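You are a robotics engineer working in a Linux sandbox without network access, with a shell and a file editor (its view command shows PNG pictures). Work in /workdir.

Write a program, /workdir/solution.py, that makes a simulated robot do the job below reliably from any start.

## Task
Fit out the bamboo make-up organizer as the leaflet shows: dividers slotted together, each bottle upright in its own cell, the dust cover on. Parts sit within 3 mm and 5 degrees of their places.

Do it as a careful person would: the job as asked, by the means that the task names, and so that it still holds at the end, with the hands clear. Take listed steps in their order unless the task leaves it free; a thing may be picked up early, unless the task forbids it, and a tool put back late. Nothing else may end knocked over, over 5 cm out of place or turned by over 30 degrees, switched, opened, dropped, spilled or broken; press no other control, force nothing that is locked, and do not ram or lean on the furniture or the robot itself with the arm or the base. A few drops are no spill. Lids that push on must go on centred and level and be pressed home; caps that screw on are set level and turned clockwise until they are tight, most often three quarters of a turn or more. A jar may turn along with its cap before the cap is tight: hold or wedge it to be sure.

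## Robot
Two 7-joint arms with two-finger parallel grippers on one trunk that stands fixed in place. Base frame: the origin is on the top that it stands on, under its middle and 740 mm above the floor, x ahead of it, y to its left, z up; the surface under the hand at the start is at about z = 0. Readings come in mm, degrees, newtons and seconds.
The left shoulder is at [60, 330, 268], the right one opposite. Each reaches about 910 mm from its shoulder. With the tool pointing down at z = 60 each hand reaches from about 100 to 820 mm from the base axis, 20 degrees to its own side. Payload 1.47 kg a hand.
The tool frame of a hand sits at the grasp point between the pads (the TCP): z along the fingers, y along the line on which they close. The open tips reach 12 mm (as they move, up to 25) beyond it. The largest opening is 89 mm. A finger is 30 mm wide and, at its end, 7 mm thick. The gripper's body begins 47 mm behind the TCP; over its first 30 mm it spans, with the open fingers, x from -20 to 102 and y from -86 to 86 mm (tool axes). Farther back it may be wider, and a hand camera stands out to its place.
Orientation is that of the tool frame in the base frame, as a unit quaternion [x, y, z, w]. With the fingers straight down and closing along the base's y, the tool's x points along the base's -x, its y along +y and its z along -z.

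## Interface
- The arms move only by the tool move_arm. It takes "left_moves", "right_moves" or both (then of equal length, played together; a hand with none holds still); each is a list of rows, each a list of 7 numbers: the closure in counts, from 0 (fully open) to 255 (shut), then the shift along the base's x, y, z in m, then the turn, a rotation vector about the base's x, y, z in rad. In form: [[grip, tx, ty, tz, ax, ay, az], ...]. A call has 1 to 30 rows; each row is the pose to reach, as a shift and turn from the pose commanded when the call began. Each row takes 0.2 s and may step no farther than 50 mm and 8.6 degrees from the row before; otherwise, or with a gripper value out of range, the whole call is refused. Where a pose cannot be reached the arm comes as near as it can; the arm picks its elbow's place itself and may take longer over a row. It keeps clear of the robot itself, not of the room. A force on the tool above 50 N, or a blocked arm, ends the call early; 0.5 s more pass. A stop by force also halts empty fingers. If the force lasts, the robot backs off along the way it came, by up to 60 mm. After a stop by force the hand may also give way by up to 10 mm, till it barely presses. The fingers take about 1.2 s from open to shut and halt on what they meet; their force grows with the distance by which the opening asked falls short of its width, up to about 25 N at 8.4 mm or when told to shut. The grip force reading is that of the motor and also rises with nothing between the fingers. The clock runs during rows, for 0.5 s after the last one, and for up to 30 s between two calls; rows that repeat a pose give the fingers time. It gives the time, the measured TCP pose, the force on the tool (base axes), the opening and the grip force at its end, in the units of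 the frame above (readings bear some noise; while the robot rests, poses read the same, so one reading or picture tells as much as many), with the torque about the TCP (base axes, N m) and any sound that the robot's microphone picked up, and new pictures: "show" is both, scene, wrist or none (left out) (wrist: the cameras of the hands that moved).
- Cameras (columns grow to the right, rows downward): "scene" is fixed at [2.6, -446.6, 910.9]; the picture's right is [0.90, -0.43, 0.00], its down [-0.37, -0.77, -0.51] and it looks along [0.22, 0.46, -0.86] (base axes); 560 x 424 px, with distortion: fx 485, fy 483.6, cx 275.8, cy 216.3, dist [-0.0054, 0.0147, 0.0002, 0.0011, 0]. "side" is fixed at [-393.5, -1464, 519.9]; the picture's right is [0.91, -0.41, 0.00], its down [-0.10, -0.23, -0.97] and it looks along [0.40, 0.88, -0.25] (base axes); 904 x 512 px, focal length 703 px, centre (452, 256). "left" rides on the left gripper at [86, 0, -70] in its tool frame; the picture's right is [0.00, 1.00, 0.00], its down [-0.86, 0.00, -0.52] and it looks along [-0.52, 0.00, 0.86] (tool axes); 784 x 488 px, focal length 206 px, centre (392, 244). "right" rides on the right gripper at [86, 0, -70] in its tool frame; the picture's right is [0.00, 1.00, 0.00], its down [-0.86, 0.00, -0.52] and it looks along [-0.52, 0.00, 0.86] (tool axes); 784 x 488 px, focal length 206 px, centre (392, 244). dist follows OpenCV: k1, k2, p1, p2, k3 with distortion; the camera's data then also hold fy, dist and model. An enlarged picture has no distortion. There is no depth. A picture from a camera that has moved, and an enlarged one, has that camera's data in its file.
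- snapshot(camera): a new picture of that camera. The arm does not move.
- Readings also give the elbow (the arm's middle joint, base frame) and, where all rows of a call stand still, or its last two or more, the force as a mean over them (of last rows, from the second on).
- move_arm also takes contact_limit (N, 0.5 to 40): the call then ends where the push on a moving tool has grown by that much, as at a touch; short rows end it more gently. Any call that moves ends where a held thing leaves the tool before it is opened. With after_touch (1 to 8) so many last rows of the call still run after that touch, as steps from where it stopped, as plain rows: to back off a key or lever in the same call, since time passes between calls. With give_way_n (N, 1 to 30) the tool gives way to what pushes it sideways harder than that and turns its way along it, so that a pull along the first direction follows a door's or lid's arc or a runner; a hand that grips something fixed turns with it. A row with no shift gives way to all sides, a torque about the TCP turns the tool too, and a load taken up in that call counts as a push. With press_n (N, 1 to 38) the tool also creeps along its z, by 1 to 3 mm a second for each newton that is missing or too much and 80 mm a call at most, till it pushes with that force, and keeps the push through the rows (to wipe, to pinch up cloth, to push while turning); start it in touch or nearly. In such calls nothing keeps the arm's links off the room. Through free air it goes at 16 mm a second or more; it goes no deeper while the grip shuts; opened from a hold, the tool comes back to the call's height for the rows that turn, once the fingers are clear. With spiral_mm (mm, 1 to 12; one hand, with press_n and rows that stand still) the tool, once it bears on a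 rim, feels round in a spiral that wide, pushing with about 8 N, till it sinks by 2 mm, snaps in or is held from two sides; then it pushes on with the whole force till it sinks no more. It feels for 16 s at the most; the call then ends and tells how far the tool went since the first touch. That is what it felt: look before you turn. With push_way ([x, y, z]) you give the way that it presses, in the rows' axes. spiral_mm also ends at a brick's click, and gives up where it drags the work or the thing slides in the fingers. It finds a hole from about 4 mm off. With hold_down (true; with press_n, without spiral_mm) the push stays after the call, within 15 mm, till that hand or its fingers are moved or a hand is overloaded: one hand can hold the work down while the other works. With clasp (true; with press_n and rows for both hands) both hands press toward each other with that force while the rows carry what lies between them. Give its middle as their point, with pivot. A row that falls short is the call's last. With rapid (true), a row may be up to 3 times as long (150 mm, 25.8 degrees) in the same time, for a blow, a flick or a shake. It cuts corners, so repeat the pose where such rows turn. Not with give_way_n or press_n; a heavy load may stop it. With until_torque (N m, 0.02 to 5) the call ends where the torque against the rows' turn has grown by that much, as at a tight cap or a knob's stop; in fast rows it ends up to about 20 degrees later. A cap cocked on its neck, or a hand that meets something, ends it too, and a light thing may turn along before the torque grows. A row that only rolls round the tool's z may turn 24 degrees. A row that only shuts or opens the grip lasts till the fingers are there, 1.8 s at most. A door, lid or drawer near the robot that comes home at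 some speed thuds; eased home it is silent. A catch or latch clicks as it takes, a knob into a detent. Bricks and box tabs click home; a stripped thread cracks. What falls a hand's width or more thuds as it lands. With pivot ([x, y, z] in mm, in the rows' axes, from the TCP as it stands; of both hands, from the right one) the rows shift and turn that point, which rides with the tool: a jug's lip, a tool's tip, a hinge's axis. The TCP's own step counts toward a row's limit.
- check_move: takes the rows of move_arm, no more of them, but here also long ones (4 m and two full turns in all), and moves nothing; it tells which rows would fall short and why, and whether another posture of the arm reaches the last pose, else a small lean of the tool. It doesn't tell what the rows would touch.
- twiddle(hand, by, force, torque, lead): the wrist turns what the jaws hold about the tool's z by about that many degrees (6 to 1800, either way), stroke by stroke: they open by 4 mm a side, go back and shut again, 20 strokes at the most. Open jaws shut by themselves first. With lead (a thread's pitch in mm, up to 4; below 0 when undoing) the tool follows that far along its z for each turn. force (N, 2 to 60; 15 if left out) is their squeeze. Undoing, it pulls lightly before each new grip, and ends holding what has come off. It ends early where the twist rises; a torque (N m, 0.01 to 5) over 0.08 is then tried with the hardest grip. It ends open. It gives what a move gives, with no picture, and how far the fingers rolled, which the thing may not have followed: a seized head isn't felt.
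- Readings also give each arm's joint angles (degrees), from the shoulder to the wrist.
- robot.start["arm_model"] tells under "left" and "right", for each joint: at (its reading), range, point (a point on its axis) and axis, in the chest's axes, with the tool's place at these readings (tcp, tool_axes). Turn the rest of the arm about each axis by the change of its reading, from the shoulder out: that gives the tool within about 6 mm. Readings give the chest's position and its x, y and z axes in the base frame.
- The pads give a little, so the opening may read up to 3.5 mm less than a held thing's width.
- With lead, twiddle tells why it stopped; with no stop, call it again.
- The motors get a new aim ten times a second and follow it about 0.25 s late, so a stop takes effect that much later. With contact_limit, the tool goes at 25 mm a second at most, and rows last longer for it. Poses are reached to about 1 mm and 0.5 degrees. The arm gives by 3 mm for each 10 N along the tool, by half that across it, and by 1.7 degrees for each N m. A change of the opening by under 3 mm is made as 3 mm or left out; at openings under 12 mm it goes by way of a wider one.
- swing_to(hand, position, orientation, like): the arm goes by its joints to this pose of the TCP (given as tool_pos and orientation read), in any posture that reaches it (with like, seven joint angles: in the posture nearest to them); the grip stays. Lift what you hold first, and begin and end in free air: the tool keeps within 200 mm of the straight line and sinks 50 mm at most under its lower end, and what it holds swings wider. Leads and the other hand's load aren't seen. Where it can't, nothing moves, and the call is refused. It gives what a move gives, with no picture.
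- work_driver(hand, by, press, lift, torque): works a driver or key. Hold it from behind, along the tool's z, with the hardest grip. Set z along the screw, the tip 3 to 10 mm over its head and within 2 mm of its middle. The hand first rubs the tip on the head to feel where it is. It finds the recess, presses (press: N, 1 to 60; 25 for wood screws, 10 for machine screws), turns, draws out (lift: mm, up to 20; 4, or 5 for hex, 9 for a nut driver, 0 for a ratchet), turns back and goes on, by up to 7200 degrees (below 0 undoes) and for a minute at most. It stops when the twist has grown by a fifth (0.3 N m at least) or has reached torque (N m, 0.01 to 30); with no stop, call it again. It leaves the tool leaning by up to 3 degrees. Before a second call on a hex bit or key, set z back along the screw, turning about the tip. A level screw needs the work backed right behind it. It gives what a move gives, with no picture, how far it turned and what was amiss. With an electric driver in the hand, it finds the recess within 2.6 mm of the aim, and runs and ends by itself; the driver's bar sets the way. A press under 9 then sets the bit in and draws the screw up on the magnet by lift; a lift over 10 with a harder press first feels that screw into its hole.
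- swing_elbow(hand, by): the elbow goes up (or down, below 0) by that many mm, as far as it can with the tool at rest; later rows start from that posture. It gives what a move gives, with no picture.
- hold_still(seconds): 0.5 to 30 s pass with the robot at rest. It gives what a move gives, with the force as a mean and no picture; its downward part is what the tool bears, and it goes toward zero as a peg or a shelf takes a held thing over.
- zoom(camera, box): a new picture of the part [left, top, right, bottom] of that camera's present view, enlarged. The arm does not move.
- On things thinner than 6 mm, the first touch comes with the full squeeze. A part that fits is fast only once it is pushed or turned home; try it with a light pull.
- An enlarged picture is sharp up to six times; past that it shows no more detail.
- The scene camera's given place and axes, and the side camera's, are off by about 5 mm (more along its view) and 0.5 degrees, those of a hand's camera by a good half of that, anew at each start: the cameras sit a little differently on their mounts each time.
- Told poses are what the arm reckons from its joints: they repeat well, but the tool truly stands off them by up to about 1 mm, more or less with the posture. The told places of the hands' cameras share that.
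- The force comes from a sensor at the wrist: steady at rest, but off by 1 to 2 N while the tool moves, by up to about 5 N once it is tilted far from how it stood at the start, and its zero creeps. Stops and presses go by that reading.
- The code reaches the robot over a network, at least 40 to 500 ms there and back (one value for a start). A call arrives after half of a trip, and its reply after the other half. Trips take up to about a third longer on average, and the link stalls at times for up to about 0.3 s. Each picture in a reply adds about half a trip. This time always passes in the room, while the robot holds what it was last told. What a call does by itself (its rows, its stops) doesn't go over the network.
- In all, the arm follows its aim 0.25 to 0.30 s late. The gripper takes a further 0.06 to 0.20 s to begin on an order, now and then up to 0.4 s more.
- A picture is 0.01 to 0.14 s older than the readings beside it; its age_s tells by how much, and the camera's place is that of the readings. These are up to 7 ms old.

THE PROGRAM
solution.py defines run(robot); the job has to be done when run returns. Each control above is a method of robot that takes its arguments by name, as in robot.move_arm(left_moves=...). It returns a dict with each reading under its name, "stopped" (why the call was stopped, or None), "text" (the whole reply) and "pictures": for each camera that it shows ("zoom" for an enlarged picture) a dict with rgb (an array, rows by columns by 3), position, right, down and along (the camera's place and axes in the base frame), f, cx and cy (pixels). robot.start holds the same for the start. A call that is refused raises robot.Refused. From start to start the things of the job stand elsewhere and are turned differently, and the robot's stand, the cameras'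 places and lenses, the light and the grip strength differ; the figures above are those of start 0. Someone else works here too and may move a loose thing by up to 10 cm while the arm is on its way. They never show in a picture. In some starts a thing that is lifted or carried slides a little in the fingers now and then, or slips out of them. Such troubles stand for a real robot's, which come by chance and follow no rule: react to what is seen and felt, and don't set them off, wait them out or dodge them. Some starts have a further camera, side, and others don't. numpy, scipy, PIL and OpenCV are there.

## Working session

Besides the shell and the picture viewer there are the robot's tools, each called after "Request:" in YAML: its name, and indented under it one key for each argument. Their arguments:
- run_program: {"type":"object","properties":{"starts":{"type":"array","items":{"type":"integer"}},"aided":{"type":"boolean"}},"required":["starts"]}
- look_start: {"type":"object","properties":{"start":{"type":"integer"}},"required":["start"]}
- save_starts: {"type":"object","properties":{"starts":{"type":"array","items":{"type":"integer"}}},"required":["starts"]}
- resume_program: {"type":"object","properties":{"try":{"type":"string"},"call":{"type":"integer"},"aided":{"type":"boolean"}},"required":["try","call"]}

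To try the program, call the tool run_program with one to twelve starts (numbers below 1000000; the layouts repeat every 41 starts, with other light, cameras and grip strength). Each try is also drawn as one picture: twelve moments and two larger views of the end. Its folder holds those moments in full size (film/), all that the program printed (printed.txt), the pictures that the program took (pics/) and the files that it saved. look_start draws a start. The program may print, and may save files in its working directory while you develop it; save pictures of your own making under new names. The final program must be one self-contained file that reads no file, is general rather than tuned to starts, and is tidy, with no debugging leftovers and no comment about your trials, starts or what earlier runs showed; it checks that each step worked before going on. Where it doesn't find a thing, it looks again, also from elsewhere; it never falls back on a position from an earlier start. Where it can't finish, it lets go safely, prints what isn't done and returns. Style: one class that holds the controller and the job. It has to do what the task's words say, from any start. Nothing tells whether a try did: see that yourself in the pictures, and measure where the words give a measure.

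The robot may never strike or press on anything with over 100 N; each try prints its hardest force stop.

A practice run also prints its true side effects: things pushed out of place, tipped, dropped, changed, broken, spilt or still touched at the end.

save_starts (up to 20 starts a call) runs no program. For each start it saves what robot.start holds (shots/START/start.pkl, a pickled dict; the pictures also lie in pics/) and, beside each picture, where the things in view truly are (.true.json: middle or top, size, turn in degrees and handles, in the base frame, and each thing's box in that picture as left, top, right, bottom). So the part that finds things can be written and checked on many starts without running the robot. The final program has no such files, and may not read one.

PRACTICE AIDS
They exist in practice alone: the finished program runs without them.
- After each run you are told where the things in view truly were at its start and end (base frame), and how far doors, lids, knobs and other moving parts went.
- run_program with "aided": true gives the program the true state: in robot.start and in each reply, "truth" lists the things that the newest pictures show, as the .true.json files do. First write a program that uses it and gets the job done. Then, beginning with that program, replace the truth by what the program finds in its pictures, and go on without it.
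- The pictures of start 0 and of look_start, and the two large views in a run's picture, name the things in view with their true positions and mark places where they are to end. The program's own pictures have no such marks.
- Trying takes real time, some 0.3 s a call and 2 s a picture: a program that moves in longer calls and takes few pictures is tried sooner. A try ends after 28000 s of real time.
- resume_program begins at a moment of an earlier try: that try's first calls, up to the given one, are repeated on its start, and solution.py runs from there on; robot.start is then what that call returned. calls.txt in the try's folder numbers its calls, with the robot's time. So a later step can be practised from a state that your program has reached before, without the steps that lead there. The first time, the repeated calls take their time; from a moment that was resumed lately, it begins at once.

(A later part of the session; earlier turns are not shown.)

```bash
cd /workdir; cat dev/src/f_job.py
```

```text
    # ------------------------------------------------------------ planning a transfer

    @staticmethod
    def pinches(part):
        """The ways to pinch a part, as (cost, tool pose in the part's frame, width between the fingers).

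        A bottle that lies is taken by its body: at a slant that also lets the hand stand it up, or from above.
        """
        if stands(part.pose):
            headings = (0, 180) if part.kind == 'divider' else range(0, 360, 15)
            for spot, heading, tilt in itertools.product(part.spots, headings, (0, -12, 12, -22, 22, -32)):
                tips = frame((spot, 0, part.tip + 15 * abs(np.sin(np.radians(tilt)))))
                yield (abs(tilt) / 5 + abs(spot) / 10,
                       tips @ pointing_down(heading, tilt) @ frame((0, 0, -tip_reach(part.width))), part.width)
        elif part.kind != 'divider':
            ground = carry(part.pose, part.shape.corners)[:, 2].min()
            ways = [(14, 180 * (tilt > 0), tilt) for tilt in (-30, -25, -35, 60, 55, 65)]
            for spot, turn, tilt in ways + list(itertools.product((22, 12, 3), (0, 180), (0, 15, -15))):
                tips = (*carry(part.pose, (0, 0, spot))[:2], ground + 3 + 15 * abs(np.sin(np.radians(tilt))))
                tool = frame(tips) @ pointing_down(bearing(part.pose[:3, 2]) + turn, tilt)
                pinch = inv(part.pose) @ tool @ frame((0, 0, -tip_reach(0)))
                yield abs(tilt) / 30 + abs(spot - 22) / 10, pinch, 2 * part.shape.box[1, abs(pinch[:2, 1]).argmax()]

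    @staticmethod
    def hover(tool, part):
        """The tool, drawn back along its own axis till its tips are clear of the part and of all bottles."""
        height = 135 if part.kind == 'cover' else 105
        return tool @ frame((0, 0, -max(height + 25 - tool[2, 3], 30) / -tool[2, 2]))

    def plans(self, part, goals):
        """Ways to take a part to one of the goals, with room for the hand at both ends.

        The easiest come first, and those like the ones that have failed come late.
        """
        queue, cloud = [], self.cloud(part)
        for hand, (cost, pinch, width) in itertools.product(self.hands, self.pinches(part)):
            take = Record(tool=part.pose @ pinch, opening=width + (13 if part.kind == 'divider' else 16), room=None)
            cost += self.strain(hand, take.tool) + 0.3 * hand.parked
            cost += sum(1 + 3 * (norm(untwist(inv(pinch) @ other.pinch)) < 40)
                        for other in part.failed if other.hand is hand)
            for goal in goals if cost < np.inf else ():
                put = Record(tool=goal @ pinch, opening=width + 9, room=None)
                total = cost + self.strain(hand, put.tool) \
                    + abs(self.roll(hand, take.tool) - self.roll(hand, put.tool)) / 200
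                if total < np.inf and put.tool[2, 2] < -0.4:
                    heapq.heappush(queue, (total, len(queue), Record(hand=hand, pinch=pinch, width=width, take=take,
                                                                    put=put, goal=goal)))
        while queue:
            cost, order, plan = heapq.heappop(queue)
            if plan.put.room is None:
                for end in (plan.take, plan.put):
                    if end.room is None:
                        way = [end.tool] + self.line(end.tool, self.hover(end.tool, part), 25)
                        end.room = min(self.room(tool, end.opening, cloud) for tool in way)
                heapq.heappush(queue, (cost + max(8 - min(plan.take.room, plan.put.room), 0) / 3, order, plan))
            elif min(plan.take.room, plan.put.room) > 2:
                yield plan

    def plan(self, part, goals):
        """The easiest way to take the part to a goal that the arm can follow from end to end, with some slack."""
        def with_slack(tool):
            return [frame(tool[:3, 3], (spin('z', yaw) @ tool)[:3, :3]) for yaw in (7, -7, 0)]

        for hand in self.hands:
            if not hand.parked:
                self.raise_elbow(hand)
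        everything, cloud = self.cloud(), self.cloud(part)
        for plan in itertools.islice(self.plans(part, goals), 120):
            hand, take, put = plan.hand, plan.take.tool, plan.put.tool
            hover = self.hover(take, part)
            up, over = (raised(tool, CARRY_HEIGHT - foot[2, 3]) for tool, foot in ((take, part.pose), (put, plan.goal)))
            if not self.make_way_for(hand):
                continue
            there = next(self.routes(hand, hand.tool, hover, plan.take.opening, everything), None)
            there = there and thinned(there, 8) + with_slack(take)
            if not (there and self.in_reach(hand, there)):
                plan.take.room = 0
                continue
            back = next(self.routes(hand, up, over, plan.width, cloud, (part.shape, inv(plan.pinch))), None)
            if back and self.in_reach(hand, there + [up] + thinned(back, 12) + with_slack(put)
                                      + [self.hover(put, part)]):
                self.say('plan', part.name, hand.name, 'spot', plan.pinch[0, 3], 'tilt',
                         np.degrees(np.arcsin(plan.pinch[2, 0])), 'rolls', self.roll(hand, take),
                         self.roll(hand, put), 'room', plan.take.room, plan.put.room)
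                return plan
        return None

    def seats(self, part):
        return [self.tray.pose @ part.seat @ spin('z', yaw) for yaw in range(0, 360, part.period or 45)]

    def free_spots(self, part, stance):
        """Poses for the part to rest in, the same way up as in the stance, on free stretches of the table."""
        places, stance = block(range(180, 561, 20), range(-460, 461, 20), [0]), grounded(part.shape, stance)
        size = norm(carry(stance, part.shape.corners)[:, :2], axis=1).max()
        gaps = KDTree(self.cloud(part)[:, :2]).query(places[:, :2])[0] - size
        merit = np.minimum(gaps, 80) - norm(places - self.tray.pose[:3, 3], axis=1) / 8
        merit[(gaps < 15) | ~within(self.table, places, size + 40)] = -np.inf
        spots = []
        while len(spots) < 5 and merit.max() > -np.inf:
            spots.append(places[merit.argmax()])
            merit[norm(places - spots[-1], axis=1) < 90] = -np.inf
        return [level(*spot[:2], yaw) @ stance for spot in spots for yaw in range(0, 360, 45)]

    # ------------------------------------------------------------ picking and placing

    def aim(self, hand, part, pinch):
        """Looks at a part at rest; gives how far it is, in mm or degrees, from where it was thought to be."""
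        before = part.pose @ pinch
        seen = [self.holder, *self.racked()] if part.rack_row is not None else [part]
        if not self.recheck(part, self.look(hand, *seen)):
            return np.inf
        if not part.period and stands(part.pose):
            part.pose = frame(part.pose[:3, 3], (before @ inv(pinch))[:3, :3])
        change = untwist(inv(before) @ part.pose @ pinch)
        return max(norm(change[:3]), norm(change[3:]))

    def pick(self, part, plan):
        """Takes aim from above, looks once more between the fingers, then grips the part and lifts it."""
        hand, jaws = plan.hand, plan.take.opening
        for _ in range(3):
            if not self.travel(hand, self.hover(part.pose @ plan.pinch, part), jaws):
                return
            if not 5 < self.aim(hand, part, plan.pinch) < np.inf:
                break
        if part.pose is None or self.room(part.pose @ plan.pinch, jaws, self.cloud(part)) < 1:
            return
        take = part.pose @ plan.pinch
        if self.slide(hand, self.hover(take, part)) and self.feel(hand, take) and self.settle(hand, take, 0.6) \
                and self.aim(hand, part, plan.pinch) < 4:
            self.set_fingers(hand, 0)
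            hand.width, hand.hold = plan.width, inv(plan.pinch)
            self.say('grip', hand.gap, np.array(hand.joints).round())
            if self.holds(hand):
                hand.load, part.pose, part.rack_row, part.done = part, hand.tool @ hand.hold, None, False
                self.measure_load(hand, just_gripped=True)
                part.origin = part.pose
                self.lift(hand)
                return
        self.say('not gripped', self.reading['stopped'])
        self.set_fingers(hand, jaws)
        self.slide(hand, self.hover(hand.tool, part))

    def lift(self, hand):
        return self.slide(hand, raised(hand.tool, CARRY_HEIGHT - hand.load.pose[2, 3]), 20)

    def measure_load(self, hand, just_gripped=False):
        """Refines how the load sits in the fingers.

        Along the fingers' width this is best seen against the table, right after the grip. Later a bottle is
        also tried for having slid or swung; a divider is seen edge-on, so that only shows when it is lowered.
        """
        part, view, others = hand.load, self.look(hand, hand.load, margin=8), self.things(hand.load)
        axes, thin = spin('z', heading_of(hand.tool))[:3, :3], part.kind == 'divider'
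        along = np.arange(-4, 5) if just_gripped or not thin else [0]
        freedom = (2 if just_gripped else 0.2, 0.7, 0.15, 0.3, 0.3, 0.5) if thin else (2, 0.7, 0.15, 0.5, 1, 4)
        score, pose = best_fit(part.shape, [part.pose], [view], others, block(along, (-1, 0, 1), [0]) @ axes.T, 1,
                               freedom, axes)
        if not (just_gripped or thin or part.kind == 'cover'):
            swung = [hand.tool @ spin('y', angle) @ hand.hold for angle in (-10, -5, 0, 5, 10)]
            slid = best_fit(part.shape, swung, [view], others, block(range(-8, 9), [0], range(-12, 4)) @ axes.T, 1,
                            (2, 0.7, 2, 0.5, 3, 4), axes)
            self.say('  slid?', slid[0] - score, untwist(inv(hand.tool) @ slid[1] @ inv(hand.hold)))
            score, pose = max((score, pose), (slid[0] - 0.1, slid[1]), key=first_of)
        self.say('load', score, untwist(inv(hand.tool) @ pose @ inv(hand.hold)))
        if score > 0.35:
            part.pose, hand.hold = pose, inv(hand.tool) @ pose

    def ease_down(self, hand, bottom, rest):
        """Lowers the load in short steps, giving way sideways, till it comes to rest or stays stuck."""
        snags = 0
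        while hand.tool[2, 3] > bottom - 3 and snags < 5:
            push = hand.force - rest
            self.trace(hand, bottom, push)
            if push[2] > 2.5 and hand.tool[2, 3] < bottom + 1.5:
                return
            snags += push[2] > 2.5
            aside = 0.22 * push[:2] * (norm(push[:2]) > 0.7)
            step = frame((*aside.clip(-0.7, 0.7), 0.3 if push[2] > 2.5 else -1.4))
            if not self.play(hand, [step @ hand.tool] * 2):
                return

    def hook_over(self, hand, seat):
        """Gets the cover's edge over the tray: one corner first, drawn against the walls, then the rest."""
        def tool(lean, out, depth):
            corner = np.array([72.0, 84.0, 0.0])
            tipped = twist(np.r_[corner + (out, out, RIM - FLOOR - depth), -3.8 * lean, 4.4 * lean, 0])
            return self.tray.pose @ seat @ tipped @ frame(-corner) @ inv(hand.hold)

        stages = (1, 4, -5), (1, 4, 7), (1, -3, 7), (0, -3, 8), (0, -0.5, 15)
        if not (self.slide(hand, tool(1, 4, -9)) and self.slide(hand, tool(*stages[0]))):
            return False
        rest = hand.force
        for start, end in zip(stages, stages[1:]):
            for step in np.linspace(start, end, 6)[1:]:
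                if not self.play(hand, [tool(*step)] * 2) or hand.force[2] - rest[2] > 3.5:
                    return False
            self.say('  hook', step, (hand.force - rest) @ (self.tray.pose @ seat)[:3, :3])
        return True

    def release(self, hand):
        part, hand.load = hand.load, None
        self.set_fingers(hand, hand.width + 9)
        self.slide(hand, self.hover(hand.tool, part), 20)

    def set_down(self, hand, goal):
        """Carries the load to where it can rest, and lets go of it there."""
        end = goal @ inv(hand.hold)
        if self.travel(hand, raised(end, CARRY_HEIGHT - goal[2, 3])):
            rest = hand.force
            if self.feel(hand, raised(end, 14)) and self.settle(hand, raised(end, 14)):
                self.ease_down(hand, end[2, 3], rest)
            if hand.load:
                self.release(hand)

    def line_up(self, hand, seat):
        """Carries the load to just over a seat in the tray, taking aim from pictures; tells whether it got there."""
        back = 12 if hand.load.kind == 'divider' else 0
        for go, height, offset in ((self.travel, CARRY_HEIGHT, 0), (self.feel, RIM + 9, back)):
            if not (go(hand, self.tool_over(hand, seat, height, offset)) and self.recheck_tray(hand)):
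                return False
            self.measure_load(hand)
            if not self.slide(hand, self.tool_over(hand, seat, height, back - offset)):
                return False
        return True

    def tool_over(self, hand, seat, height, back=0):
        """The tool pose that has the load's foot at this height over a seat, or drawn back from it."""
        tool = raised(self.tray.pose @ seat @ inv(hand.hold), height - FLOOR)
        return frame(-back * unit(heading_of(tool))) @ tool

    def insert(self, hand, seat):
        """Lowers the load into its seat, and lets go if it went in."""
        part, rest = hand.load, hand.force
        if part.kind == 'cover':
            entered = self.hook_over(hand, seat)
        else:
            entry = self.tool_over(hand, seat, RIM + 3 if part.kind == 'divider' else FLOOR + 5)
            entered = self.feel(hand, entry) and self.settle(hand, entry)
        if entered:
            self.ease_down(hand, self.tool_over(hand, seat, FLOOR)[2, 3], rest)
        if hand.load and part.pose[2, 3] < FLOOR + (5 if part.kind == 'cover' else 12):
            self.release(hand)

    def place(self, hand, seat):
        """Tries to put the load into its seat. A divider that snags has shifted in the fingers and gets no retry."""
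        for _ in range(3):
            lined_up = self.line_up(hand, seat)
            if lined_up:
                self.insert(hand, seat)
            if hand.load:
                self.say('NOT PLACED', lined_up, self.reading['stopped'], hand.load.pose[2, 3])
                self.lift(hand)
            if not hand.load or lined_up and hand.load.kind == 'divider':
                return
            self.raise_elbow(hand)
            if not self.recheck_tray(hand):
                self.say('TRAY LOST')
                self.look_around(self.find_tray, self.tray.pose)
            if not hand.load:
                return

    def transfer(self, part):
        """One try at bringing a part to its seat; one that lies or is hard to get at first goes to a free spot."""
        direct = stands(part.pose) and self.plan(part, self.seats(part))
        plan = direct or self.plan(part, self.free_spots(part, np.eye(4))) \
            or not stands(part.pose) and self.plan(part, self.free_spots(part, part.pose))
        if not plan:
            raise RuntimeError(f'no way was found to bring the {part.name} to its place')
        hand, seat = plan.hand, inv(self.tray.pose) @ plan.goal
        self.pick(part, plan)
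        if not hand.load:
            if part.pose is not None:
                self.say('NOT PICKED', part.name)
                part.failed.append(plan)
        elif direct:
            self.place(hand, seat)
        else:
            self.set_down(hand, plan.goal)
        if hand.load:
            self.say('PUT BACK', part.name)
            part.failed.append(plan)
            self.set_down(hand, part.origin)
        if hand.load:
            raise RuntimeError(f'the {part.name} could not be carried on')

    # ------------------------------------------------------------ the job

    def seated(self, part, view):
        """Whether the view shows the part well within its place; its pose is noted as seen."""
        seat = min(self.seats(part), key=lambda pose: norm(untwist(inv(pose) @ part.pose)[3:]))
        form, freedom = {'divider': (part.shape, (1, 0.7, 3, 1, 3, 0.5)), 'cover': (KNOB, (3, 3, 1, 0, 0, 0))}.get(
            part.kind, (part.shape, (3, 3, 1, 1, 1, 4)))
        score, pose = best_fit(form, [part.pose, seat], [view], self.things(part), disc(3, 1), 1, freedom, seat[:3, :3])
        off = untwist(inv(seat) @ pose)
        self.say('seated', score, off)
        if score > 0.42:
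            part.pose = pose
        return score > 0.42 and norm(off[:3]) < 2.3 and norm(off[3:] * (1, 1, part.period > 0)) < 3.5

    def in_place(self, part):
        """Whether close views show the part in its place. A divider's height shows only from the side."""
        seat = self.seats(part)[0]
        if not stands(part.pose) or norm(part.pose[:2, 3] - seat[:2, 3]) > 12:
            return False
        hand = min(self.hands, key=lambda hand: norm(hand.tool[:3, 3] - seat[:3, 3]))
        above = raised(frame(hand.tool[:3, 3]) @ pointing_down(heading_of(hand.tool)), 15)
        sideways = (seat if part.kind == 'divider' else above)[:3, 1]
        for aside in (80, -80, 45, -45) if part.kind == 'divider' else (0, 60, -60):
            stop = frame(aside * sideways) @ above
            if not aside or self.room(stop, hand.opening, self.cloud()) > 12 and self.travel(hand, stop):
                self.recheck_tray(hand)
                if self.seated(part, self.look(hand, part, margin=10)):
                    return True
        self.say('NOT SEATED', part.name)
        return False

    def install(self, part):
        """Brings a part to its place, with new tries till it is seen there."""
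        for _ in range(8):
            if part.pose is None:
                self.inspect(part)
            self.locate()
            part.done = self.in_place(part)
            if part.done:
                return
            self.transfer(part)
        raise RuntimeError(f'the {part.name} would not go into its place')

    def review(self, parts):
        """Makes sure that parts are still in place, and puts right those that are not."""
        for hand in self.hands_for(self.tray.pose[:3, 3]):
            if self.look_down_at(hand, self.tray.pose[:2, 3], 200, (0, 50, -50, 100, -100)):
                self.recheck_tray(hand)
                view = self.look(hand, self.tray)
                for part in [part for part in parts if not self.seated(part, view)]:
                    self.say('REVIEW', part.name)
                    self.install(part)
                return

    def withdraw(self, hand):
        """Sets down whatever the hand still holds on what lies beneath it, and parks the hand."""
        if hand.load:
            self.feel(hand, raised(hand.tool, -carry(hand.load.pose, hand.load.shape.corners)[:, 2].min() - 2), 3)
        if hand.load:
            self.release(hand)
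        if self.leaflet.pose is not None:
            self.park(hand)

    def say(self, *words):
        pass

    def run(self):
        *fittings, cover = self.parts
        try:
            self.take_stock()
            for part in fittings:
                self.install(part)
            self.review([part for part in fittings if part.kind != 'divider'])
            self.install(cover)
        except (RuntimeError, self.robot.Refused) as trouble:
            print(f'Stopped: {trouble}. Not done:', ', '.join(part.name for part in self.parts if not part.done))
        for hand in sorted(self.hands, key=lambda hand: not hand.load):
            self.withdraw(hand)


def run(robot):
    OrganizerJob(robot).run()
```

```bash
cd /workdir; cat dev/src/a_geometry.py dev/src/b_things.py
```

```text
"""Fits out the bamboo make-up organizer: dividers, bottles and dust cover, in the leaflet's order.

Lengths are in mm and angles in degrees. A pose is a 4 x 4 matrix in the base frame. Each thing has a shape made
of convex solids, which serves to find it in the hand cameras' pictures and to keep the hands clear of it.
"""
import heapq
import itertools
from operator import itemgetter
from types import SimpleNamespace as Record

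import cv2
import numpy as np
from numpy.linalg import inv, norm
from scipy.optimize import least_squares
from scipy.spatial import ConvexHull, KDTree
from scipy.spatial.transform import Rotation

first_of = itemgetter(0)


# ---------------------------------------------------------------- poses

def frame(place, axes=np.eye(3)):
    pose = np.eye(4)
    pose[:3, :3], pose[:3, 3] = axes, place
    return pose


def spin(axis, angle):
    return frame((0, 0, 0), Rotation.from_euler(axis, angle, degrees=True).as_matrix())


def level(x, y, yaw=0.0, z=0.0):
    return frame((x, y, z)) @ spin('z', yaw)


def twist(step):
    """The pose for a shift followed by a rotation vector."""
    return frame(step[:3], Rotation.from_rotvec(step[3:], degrees=True).as_matrix())


def untwist(pose):
    return np.r_[pose[:3, 3], Rotation.from_matrix(pose[:3, :3]).as_rotvec(degrees=True)]


def carry(pose, points):
    return np.asarray(points, float) @ pose[:3, :3].T + pose[:3, 3]


def wrap(angle, period=360):
    return (angle + period / 2) % period - period / 2


def bearing(vector):
    return np.degrees(np.arctan2(vector[1], vector[0]))


def yaw_of(pose):
    return bearing(pose[:2, 0])


def raised(pose, height):
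    return frame((0, 0, height)) @ pose


def stands(pose):
    return pose[2, 2] > 0.8


def thinned(poses, count):
    """At most so many of the poses, evenly spread, with the first and the last."""
    return [poses[i] for i in np.unique(np.linspace(0, len(poses) - 1, count).round().astype(int))]


def unit(angle):
    return np.array([np.cos(np.radians(angle)), np.sin(np.radians(angle)), 0.0])


# ---------------------------------------------------------------- shapes

def block(xs, ys, zs):
    return np.array(list(itertools.product(xs, ys, zs)), float)


def disc(span, step):
    """Level shifts on a grid, out to the span."""
    line = np.arange(-(span // step), span // step + 1) * step
    shifts = block(line, line, [0])
    return shifts[norm(shifts, axis=1) <= span + step / 2]


def turned(*profile):
    """Corners of a round solid, given as (radius, height) pairs."""
    return np.array([r * unit(a) + (0, 0, z) for r, z in profile for a in range(0, 360, 9)])


def rounded(x, y, z, radius):
    """Corners of a box with rounded edges that stands on the origin."""
    ball = np.array([np.cos(np.radians(b)) * unit(a) + (0, 0, np.sin(np.radians(b)))
                     for a in range(0, 91, 30) for b in range(0, 91, 30)])
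    corner = np.array([x, y, z]) / 2 - radius + radius * ball
    return np.vstack([corner * signs for signs in block((-1, 1), (-1, 1), (-1, 1))]) + (0, 0, z / 2)


def hull_edges(corners, hull, pitch):
    """Samples along a solid's edges: place, direction, the normals of the two faces, and length."""
    samples = []
    for i, (triangle, normal) in enumerate(zip(hull.simplices, hull.equations[:, :3])):
        for k, j in enumerate(hull.neighbors[i]):
            other = hull.equations[j, :3]
            if j > i and normal @ other < 0.9999:
                a, b = corners[np.delete(triangle, k)]
                length = norm(b - a)
                count = max(1, round(length / pitch))
                samples += [[*(a + (b - a) * (n + 0.5) / count), *(b - a) / length, *normal, *other, length / count]
                            for n in range(count)]
    return np.array(samples)


def shape(*solids, pitch=2.5, stress_ends=0):
    """Face planes and samples of edges and skin, for convex solids that are each given as (paint, corners).

    Clear solids hide nothing and show no edges; a seam's edges show as bright lines. Where solids of one paint
    join there is no edge. A long thin shape may have its short edges count for more.
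    """
    hulls = [(paint, corners, ConvexHull(corners)) for paint, corners in solids]
    planes, edges, skin, paints, cloud = [], [], [], [], []
    rng = np.random.default_rng(0)
    for paint, corners, hull in hulls:
        own, triangles = hull_edges(corners, hull, pitch), corners[hull.simplices]
        area = norm(np.cross(triangles[:, 1] - triangles[:, 0], triangles[:, 2] - triangles[:, 0]), axis=1) / 2
        picks = rng.choice(len(area), int(area.sum() / pitch ** 2) + 1, p=area / area.sum())
        spots = np.einsum('nk,nkd->nd', rng.dirichlet((1, 1, 1), len(picks)), triangles[picks])
        cloud += [own[:, :3], spots]
        for faces in (h.equations for p, _, h in hulls if p == paint and h is not hull):
            own = own[(own[:, :3] @ faces[:, :3].T + faces[:, 3]).max(1) > 0.01]
        own[:, 12] *= 1 + stress_ends * (abs(own[:, 3]) < 0.9)
        if paint != 'clear':
            edges.append(np.c_[own, np.full(len(own), paint == 'seam')])
        if paint not in ('clear', 'seam'):
            planes.append(np.unique(hull.equations.round(5), axis=0))
            skin.append(np.c_[spots, hull.equations[picks, :3]][::4])
            paints += [paint] * len(skin[-1])
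    corners, cloud = np.vstack([c for _, c in solids]), np.vstack(cloud)
    low, high = corners.min(0), corners.max(0)
    return Record(planes=planes, edges=np.vstack(edges), skin=np.vstack(skin), paints=np.array(paints),
                  cloud=cloud[np.unique(cloud // (2 * pitch), axis=0, return_index=True)[1]],
                  box=np.array([low, high]), corners=block(*zip(low, high)), middle=(low + high) / 2,
                  radius=norm(high - low) / 2)


def grounded(form, stance):
    """The pose of a shape that is turned as in the stance and rests on the table with its middle over the origin."""
    corners = form.corners @ stance[:3, :3].T
    return frame((*-corners.mean(0)[:2], -corners[:, 2].min()), stance[:3, :3])


def lies_over(body, place):
    """Whether a place lies over the footprint of a body that has been found."""
    return body.pose is not None and (abs(carry(inv(body.pose), (*place[:2], 0))) < body.shape.box[1])[:2].all()


def gap_to(boxes, points):
    """The least distance between boxes, each given as its lower and upper corner, and points."""
    outside = np.maximum(np.maximum(boxes[:, None, 0] - points, points - boxes[:, None, 1]), 0)
    return np.sqrt((outside ** 2).sum(2).min(initial=1e4))


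def gaps_to_rays(places, starts, eye):
    """How far places lie from the stretches between starts and the eye."""
    rays = eye - starts
    along = np.clip(((places - starts) * rays).sum(-1) / (rays * rays).sum(-1), 0, 1)
    return norm(starts + along[:, None] * rays - places, axis=1)


def blocked(points, eye, body, grow):
    """Which of the points the body hides from the eye, with its solids grown by so much."""
    back = inv(body.pose)
    points, eye = carry(back, points), carry(back, eye)
    near = np.flatnonzero(gaps_to_rays(body.shape.middle, points, eye) < body.shape.radius + 2 * abs(grow))
    hidden = np.zeros(len(points), bool)
    for planes in body.shape.planes if len(near) else ():
        a = points[near] @ planes[:, :3].T + planes[:, 3] - grow
        b = planes[:, :3] @ eye + planes[:, 3] - grow
        t = a / np.where(a == b, 1e-9, a - b)
        enter = np.where(a > 0, np.where(b > 0, 2, t), 0).max(1)
        leave = np.where((a <= 0) & (b > 0), t, 1).min(1)
        hidden[near[enter < leave]] = True
    return hidden


# ---------------------------------------------------------------- the organizer and its parts

FLOOR, RIM = 8.0, 38.0
LONG_SLOTS, SHORT_SLOTS = (-30.5, 14.5), (-26.5, 26.5)
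CELL_ROWS = (-53.0, 0.0, 53.0)
RACK_ROWS = (-60.0, -20.0, 20.0, 60.0)


def tray_shape():
    solids = [block((-79, 79), (-91, 91), (0, FLOOR))]
    for s in (-1, 1):
        solids += [block((s * 65, s * 71), (-77, 77), (FLOOR, RIM)), block((-71, 71), (s * 77, s * 83), (FLOOR, RIM))]
    return shape(*[('wood', c) for c in solids])


def divider_shape(paint, length, notches, notched_on_top):
    """A divider that stands on the origin: a whole half, and a half in three pieces between the notches."""
    end = length / 2
    whole, cut = ((0, 4, 15), (15, 26, 30)) if notched_on_top else ((15, 26, 30), (0, 4, 15))

    def piece(left, right, heights):
        outline = []
        for z in heights:
            outer = z in (0, 30)
            outline += [(x - s * outer * (2 if abs(x) == end else 1.2), y, z)
                        for x, s in ((left, -1), (right, 1)) for y in (-2.5, 2.5)]
        return paint, np.array(outline, float)

    a, b = notches
    return shape(piece(-end, end, whole), piece(-end, a - 3, cut), piece(a + 3, b - 3, cut), piece(b + 3, end, cut),
                 pitch=1.7, stress_ends=3)


def rack_shape(dividers):
    """The holder and the dividers that stand in it, as one shape."""
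    return shape(('dark', HOLDER.corners), *[(d.paint, d.shape.corners + (0, d.rack_row, FLOOR)) for d in dividers],
                 stress_ends=2)


def bottle_shape(kind, colour):
    if kind == 'serum':
        return shape((colour, turned((17.5, 0), (19.5, 2), (19.5, 41), (17, 46), (11, 49))),
                     ('white', turned((10, 49), (10, 62))), ('white', turned((6, 62), (6, 74), (3.5, 77))))
    if kind == 'lacquer':
        return shape((colour, rounded(31, 39, 36, 4)), ('black', turned((8, 36), (8, 70))))
    return shape((colour, rounded(24, 39, 50, 3.5)), ('gold', turned((9.5, 50), (9.5, 74))))


COLOURS = {'foundation': ('cream', 'beige', 'brown'), 'lacquer': ('pink', 'red', 'purple'),
           'serum': ('blue', 'orange', 'green')}

TRAY = tray_shape()
RIBS = shape(*[('wood', block((x + s * 3.5, x + s * 6.5), (e * 74, e * 77), (FLOOR, RIM)))
               for x in LONG_SLOTS for s in (-1, 1) for e in (-1, 1)])
LONG = divider_shape('walnut', 153, SHORT_SLOTS, True)
SHORT = divider_shape('maple', 129, LONG_SLOTS, False)
HOLDER = shape(('dark', block((-40, 40), (-75, 75), (0, FLOOR))))
KNOB = shape(('wood', turned((12, 87), (12, 109))))
COVER = shape(('wood', turned((12, 87), (12, 109))), ('clear', block((-75, 75), (-87, 87), (0, 87))),
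              ('seam', block((-73.7, 73.7), (-85.7, 85.7), (84.5, 84.51))))
SHEET = shape(('paper', np.array([(x, y, z) for x in (-210, 210) for y, z in ((-96, 0), (38, 265), (40, 264))])),
              pitch=8)
LEAFLET = shape(('paper', np.array([(x, y, z) for x in (-210, 210) for y, z in ((-96, 0), (38, 265), (97, 0))])),
                pitch=5)
WALL_BEHIND_LEAFLET = 125
PILLAR = shape(('robot', turned((63, 0), (63, 10))), ('robot', turned((48, 0), (48, 160), (62, 330))), pitch=5)
POST = shape(('robot', turned((50, 0), (50, 48))), ('robot', block((-120, 70), (-28, 28), (90, 112))),
             ('robot', np.vstack([turned((22, 0)), turned((22, 600)) - (140, 0, 0)])), pitch=5)

# Ranges of hue, saturation and lightness, from CIE Lab.
ANY_HUE = (-180, 180)
PAINTS = {
    'cream': ((70, 92), (13, 30), (35, 90)), 'beige': ((56, 68), (30, 56), (25, 68)),
    'brown': ((38, 56), (25, 62), (6, 38)), 'pink': ((-2, 16), (28, 65), (25, 70)),
    'red': ((22, 37), (62, 130), (12, 45)), 'purple': ((-54, -36), (45, 110), (6, 35)),
    'blue': ((-80, -66), (45, 100), (10, 45)), 'orange': ((45, 61), (64, 95), (20, 62)),
    'green': ((135, 151), (35, 80), (14, 55)), 'gold': ((70, 98), (35, 80), (18, 95)),
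    'wood': ((68, 83), (40, 70), (20, 75)), 'maple': ((77, 100), (14, 48), (25, 95)),
    'walnut': ((35, 62), (20, 60), (4, 45)), 'black': (ANY_HUE, (0, 200), (0, 14)),
    'white': (ANY_HUE, (0, 15), (62, 100)), 'paper': (ANY_HUE, (0, 14), (60, 100)),
    'grey': (ANY_HUE, (0, 6), (25, 66)), 'slate': ((-170, -50), (0, 25), (20, 70)),
}


# ---------------------------------------------------------------- the hand

def tip_reach(opening):
    """How far the fingertips reach beyond the TCP."""
    return np.interp(opening, (40, 70, 89), (25, 19, 12))


def hand_blocks(opening):
    """The hand as boxes in the tool frame, each as its lower and upper corner."""
    inner, tip = opening / 2, tip_reach(opening)
    boxes = [((-38, -55, -150), (38, 55, -47)), ((-60, -40, -122), (0, 40, -80)),
             ((38, -20, -102), (108, 20, -60)), ((-55, -55, -300), (55, 55, -150))]
    for near, far, top, bottom in ((0, 8, tip - 4, tip), (0, 15, tip - 45, tip - 4), (0, 30, tip - 65, tip - 45),
                                   (0, max(64 - inner, 42), -75, tip - 60)):
        boxes += [((-15, inner + near, top), (15, inner + far, bottom)),
                  ((-15, -inner - far, top), (15, -inner - near, bottom))]
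    return np.array(boxes, float)


def pointing_down(heading, tilt=0.0):
    """The tool's axes with its camera toward the heading; a tilt above 0 lifts the camera."""
    return spin('z', heading) @ spin('x', 180) @ spin('y', tilt)


def heading_of(tool):
    return bearing(tool[:2, 1]) + 90


def wrist_of(tool):
    return carry(tool, (0, 0, -247))
```

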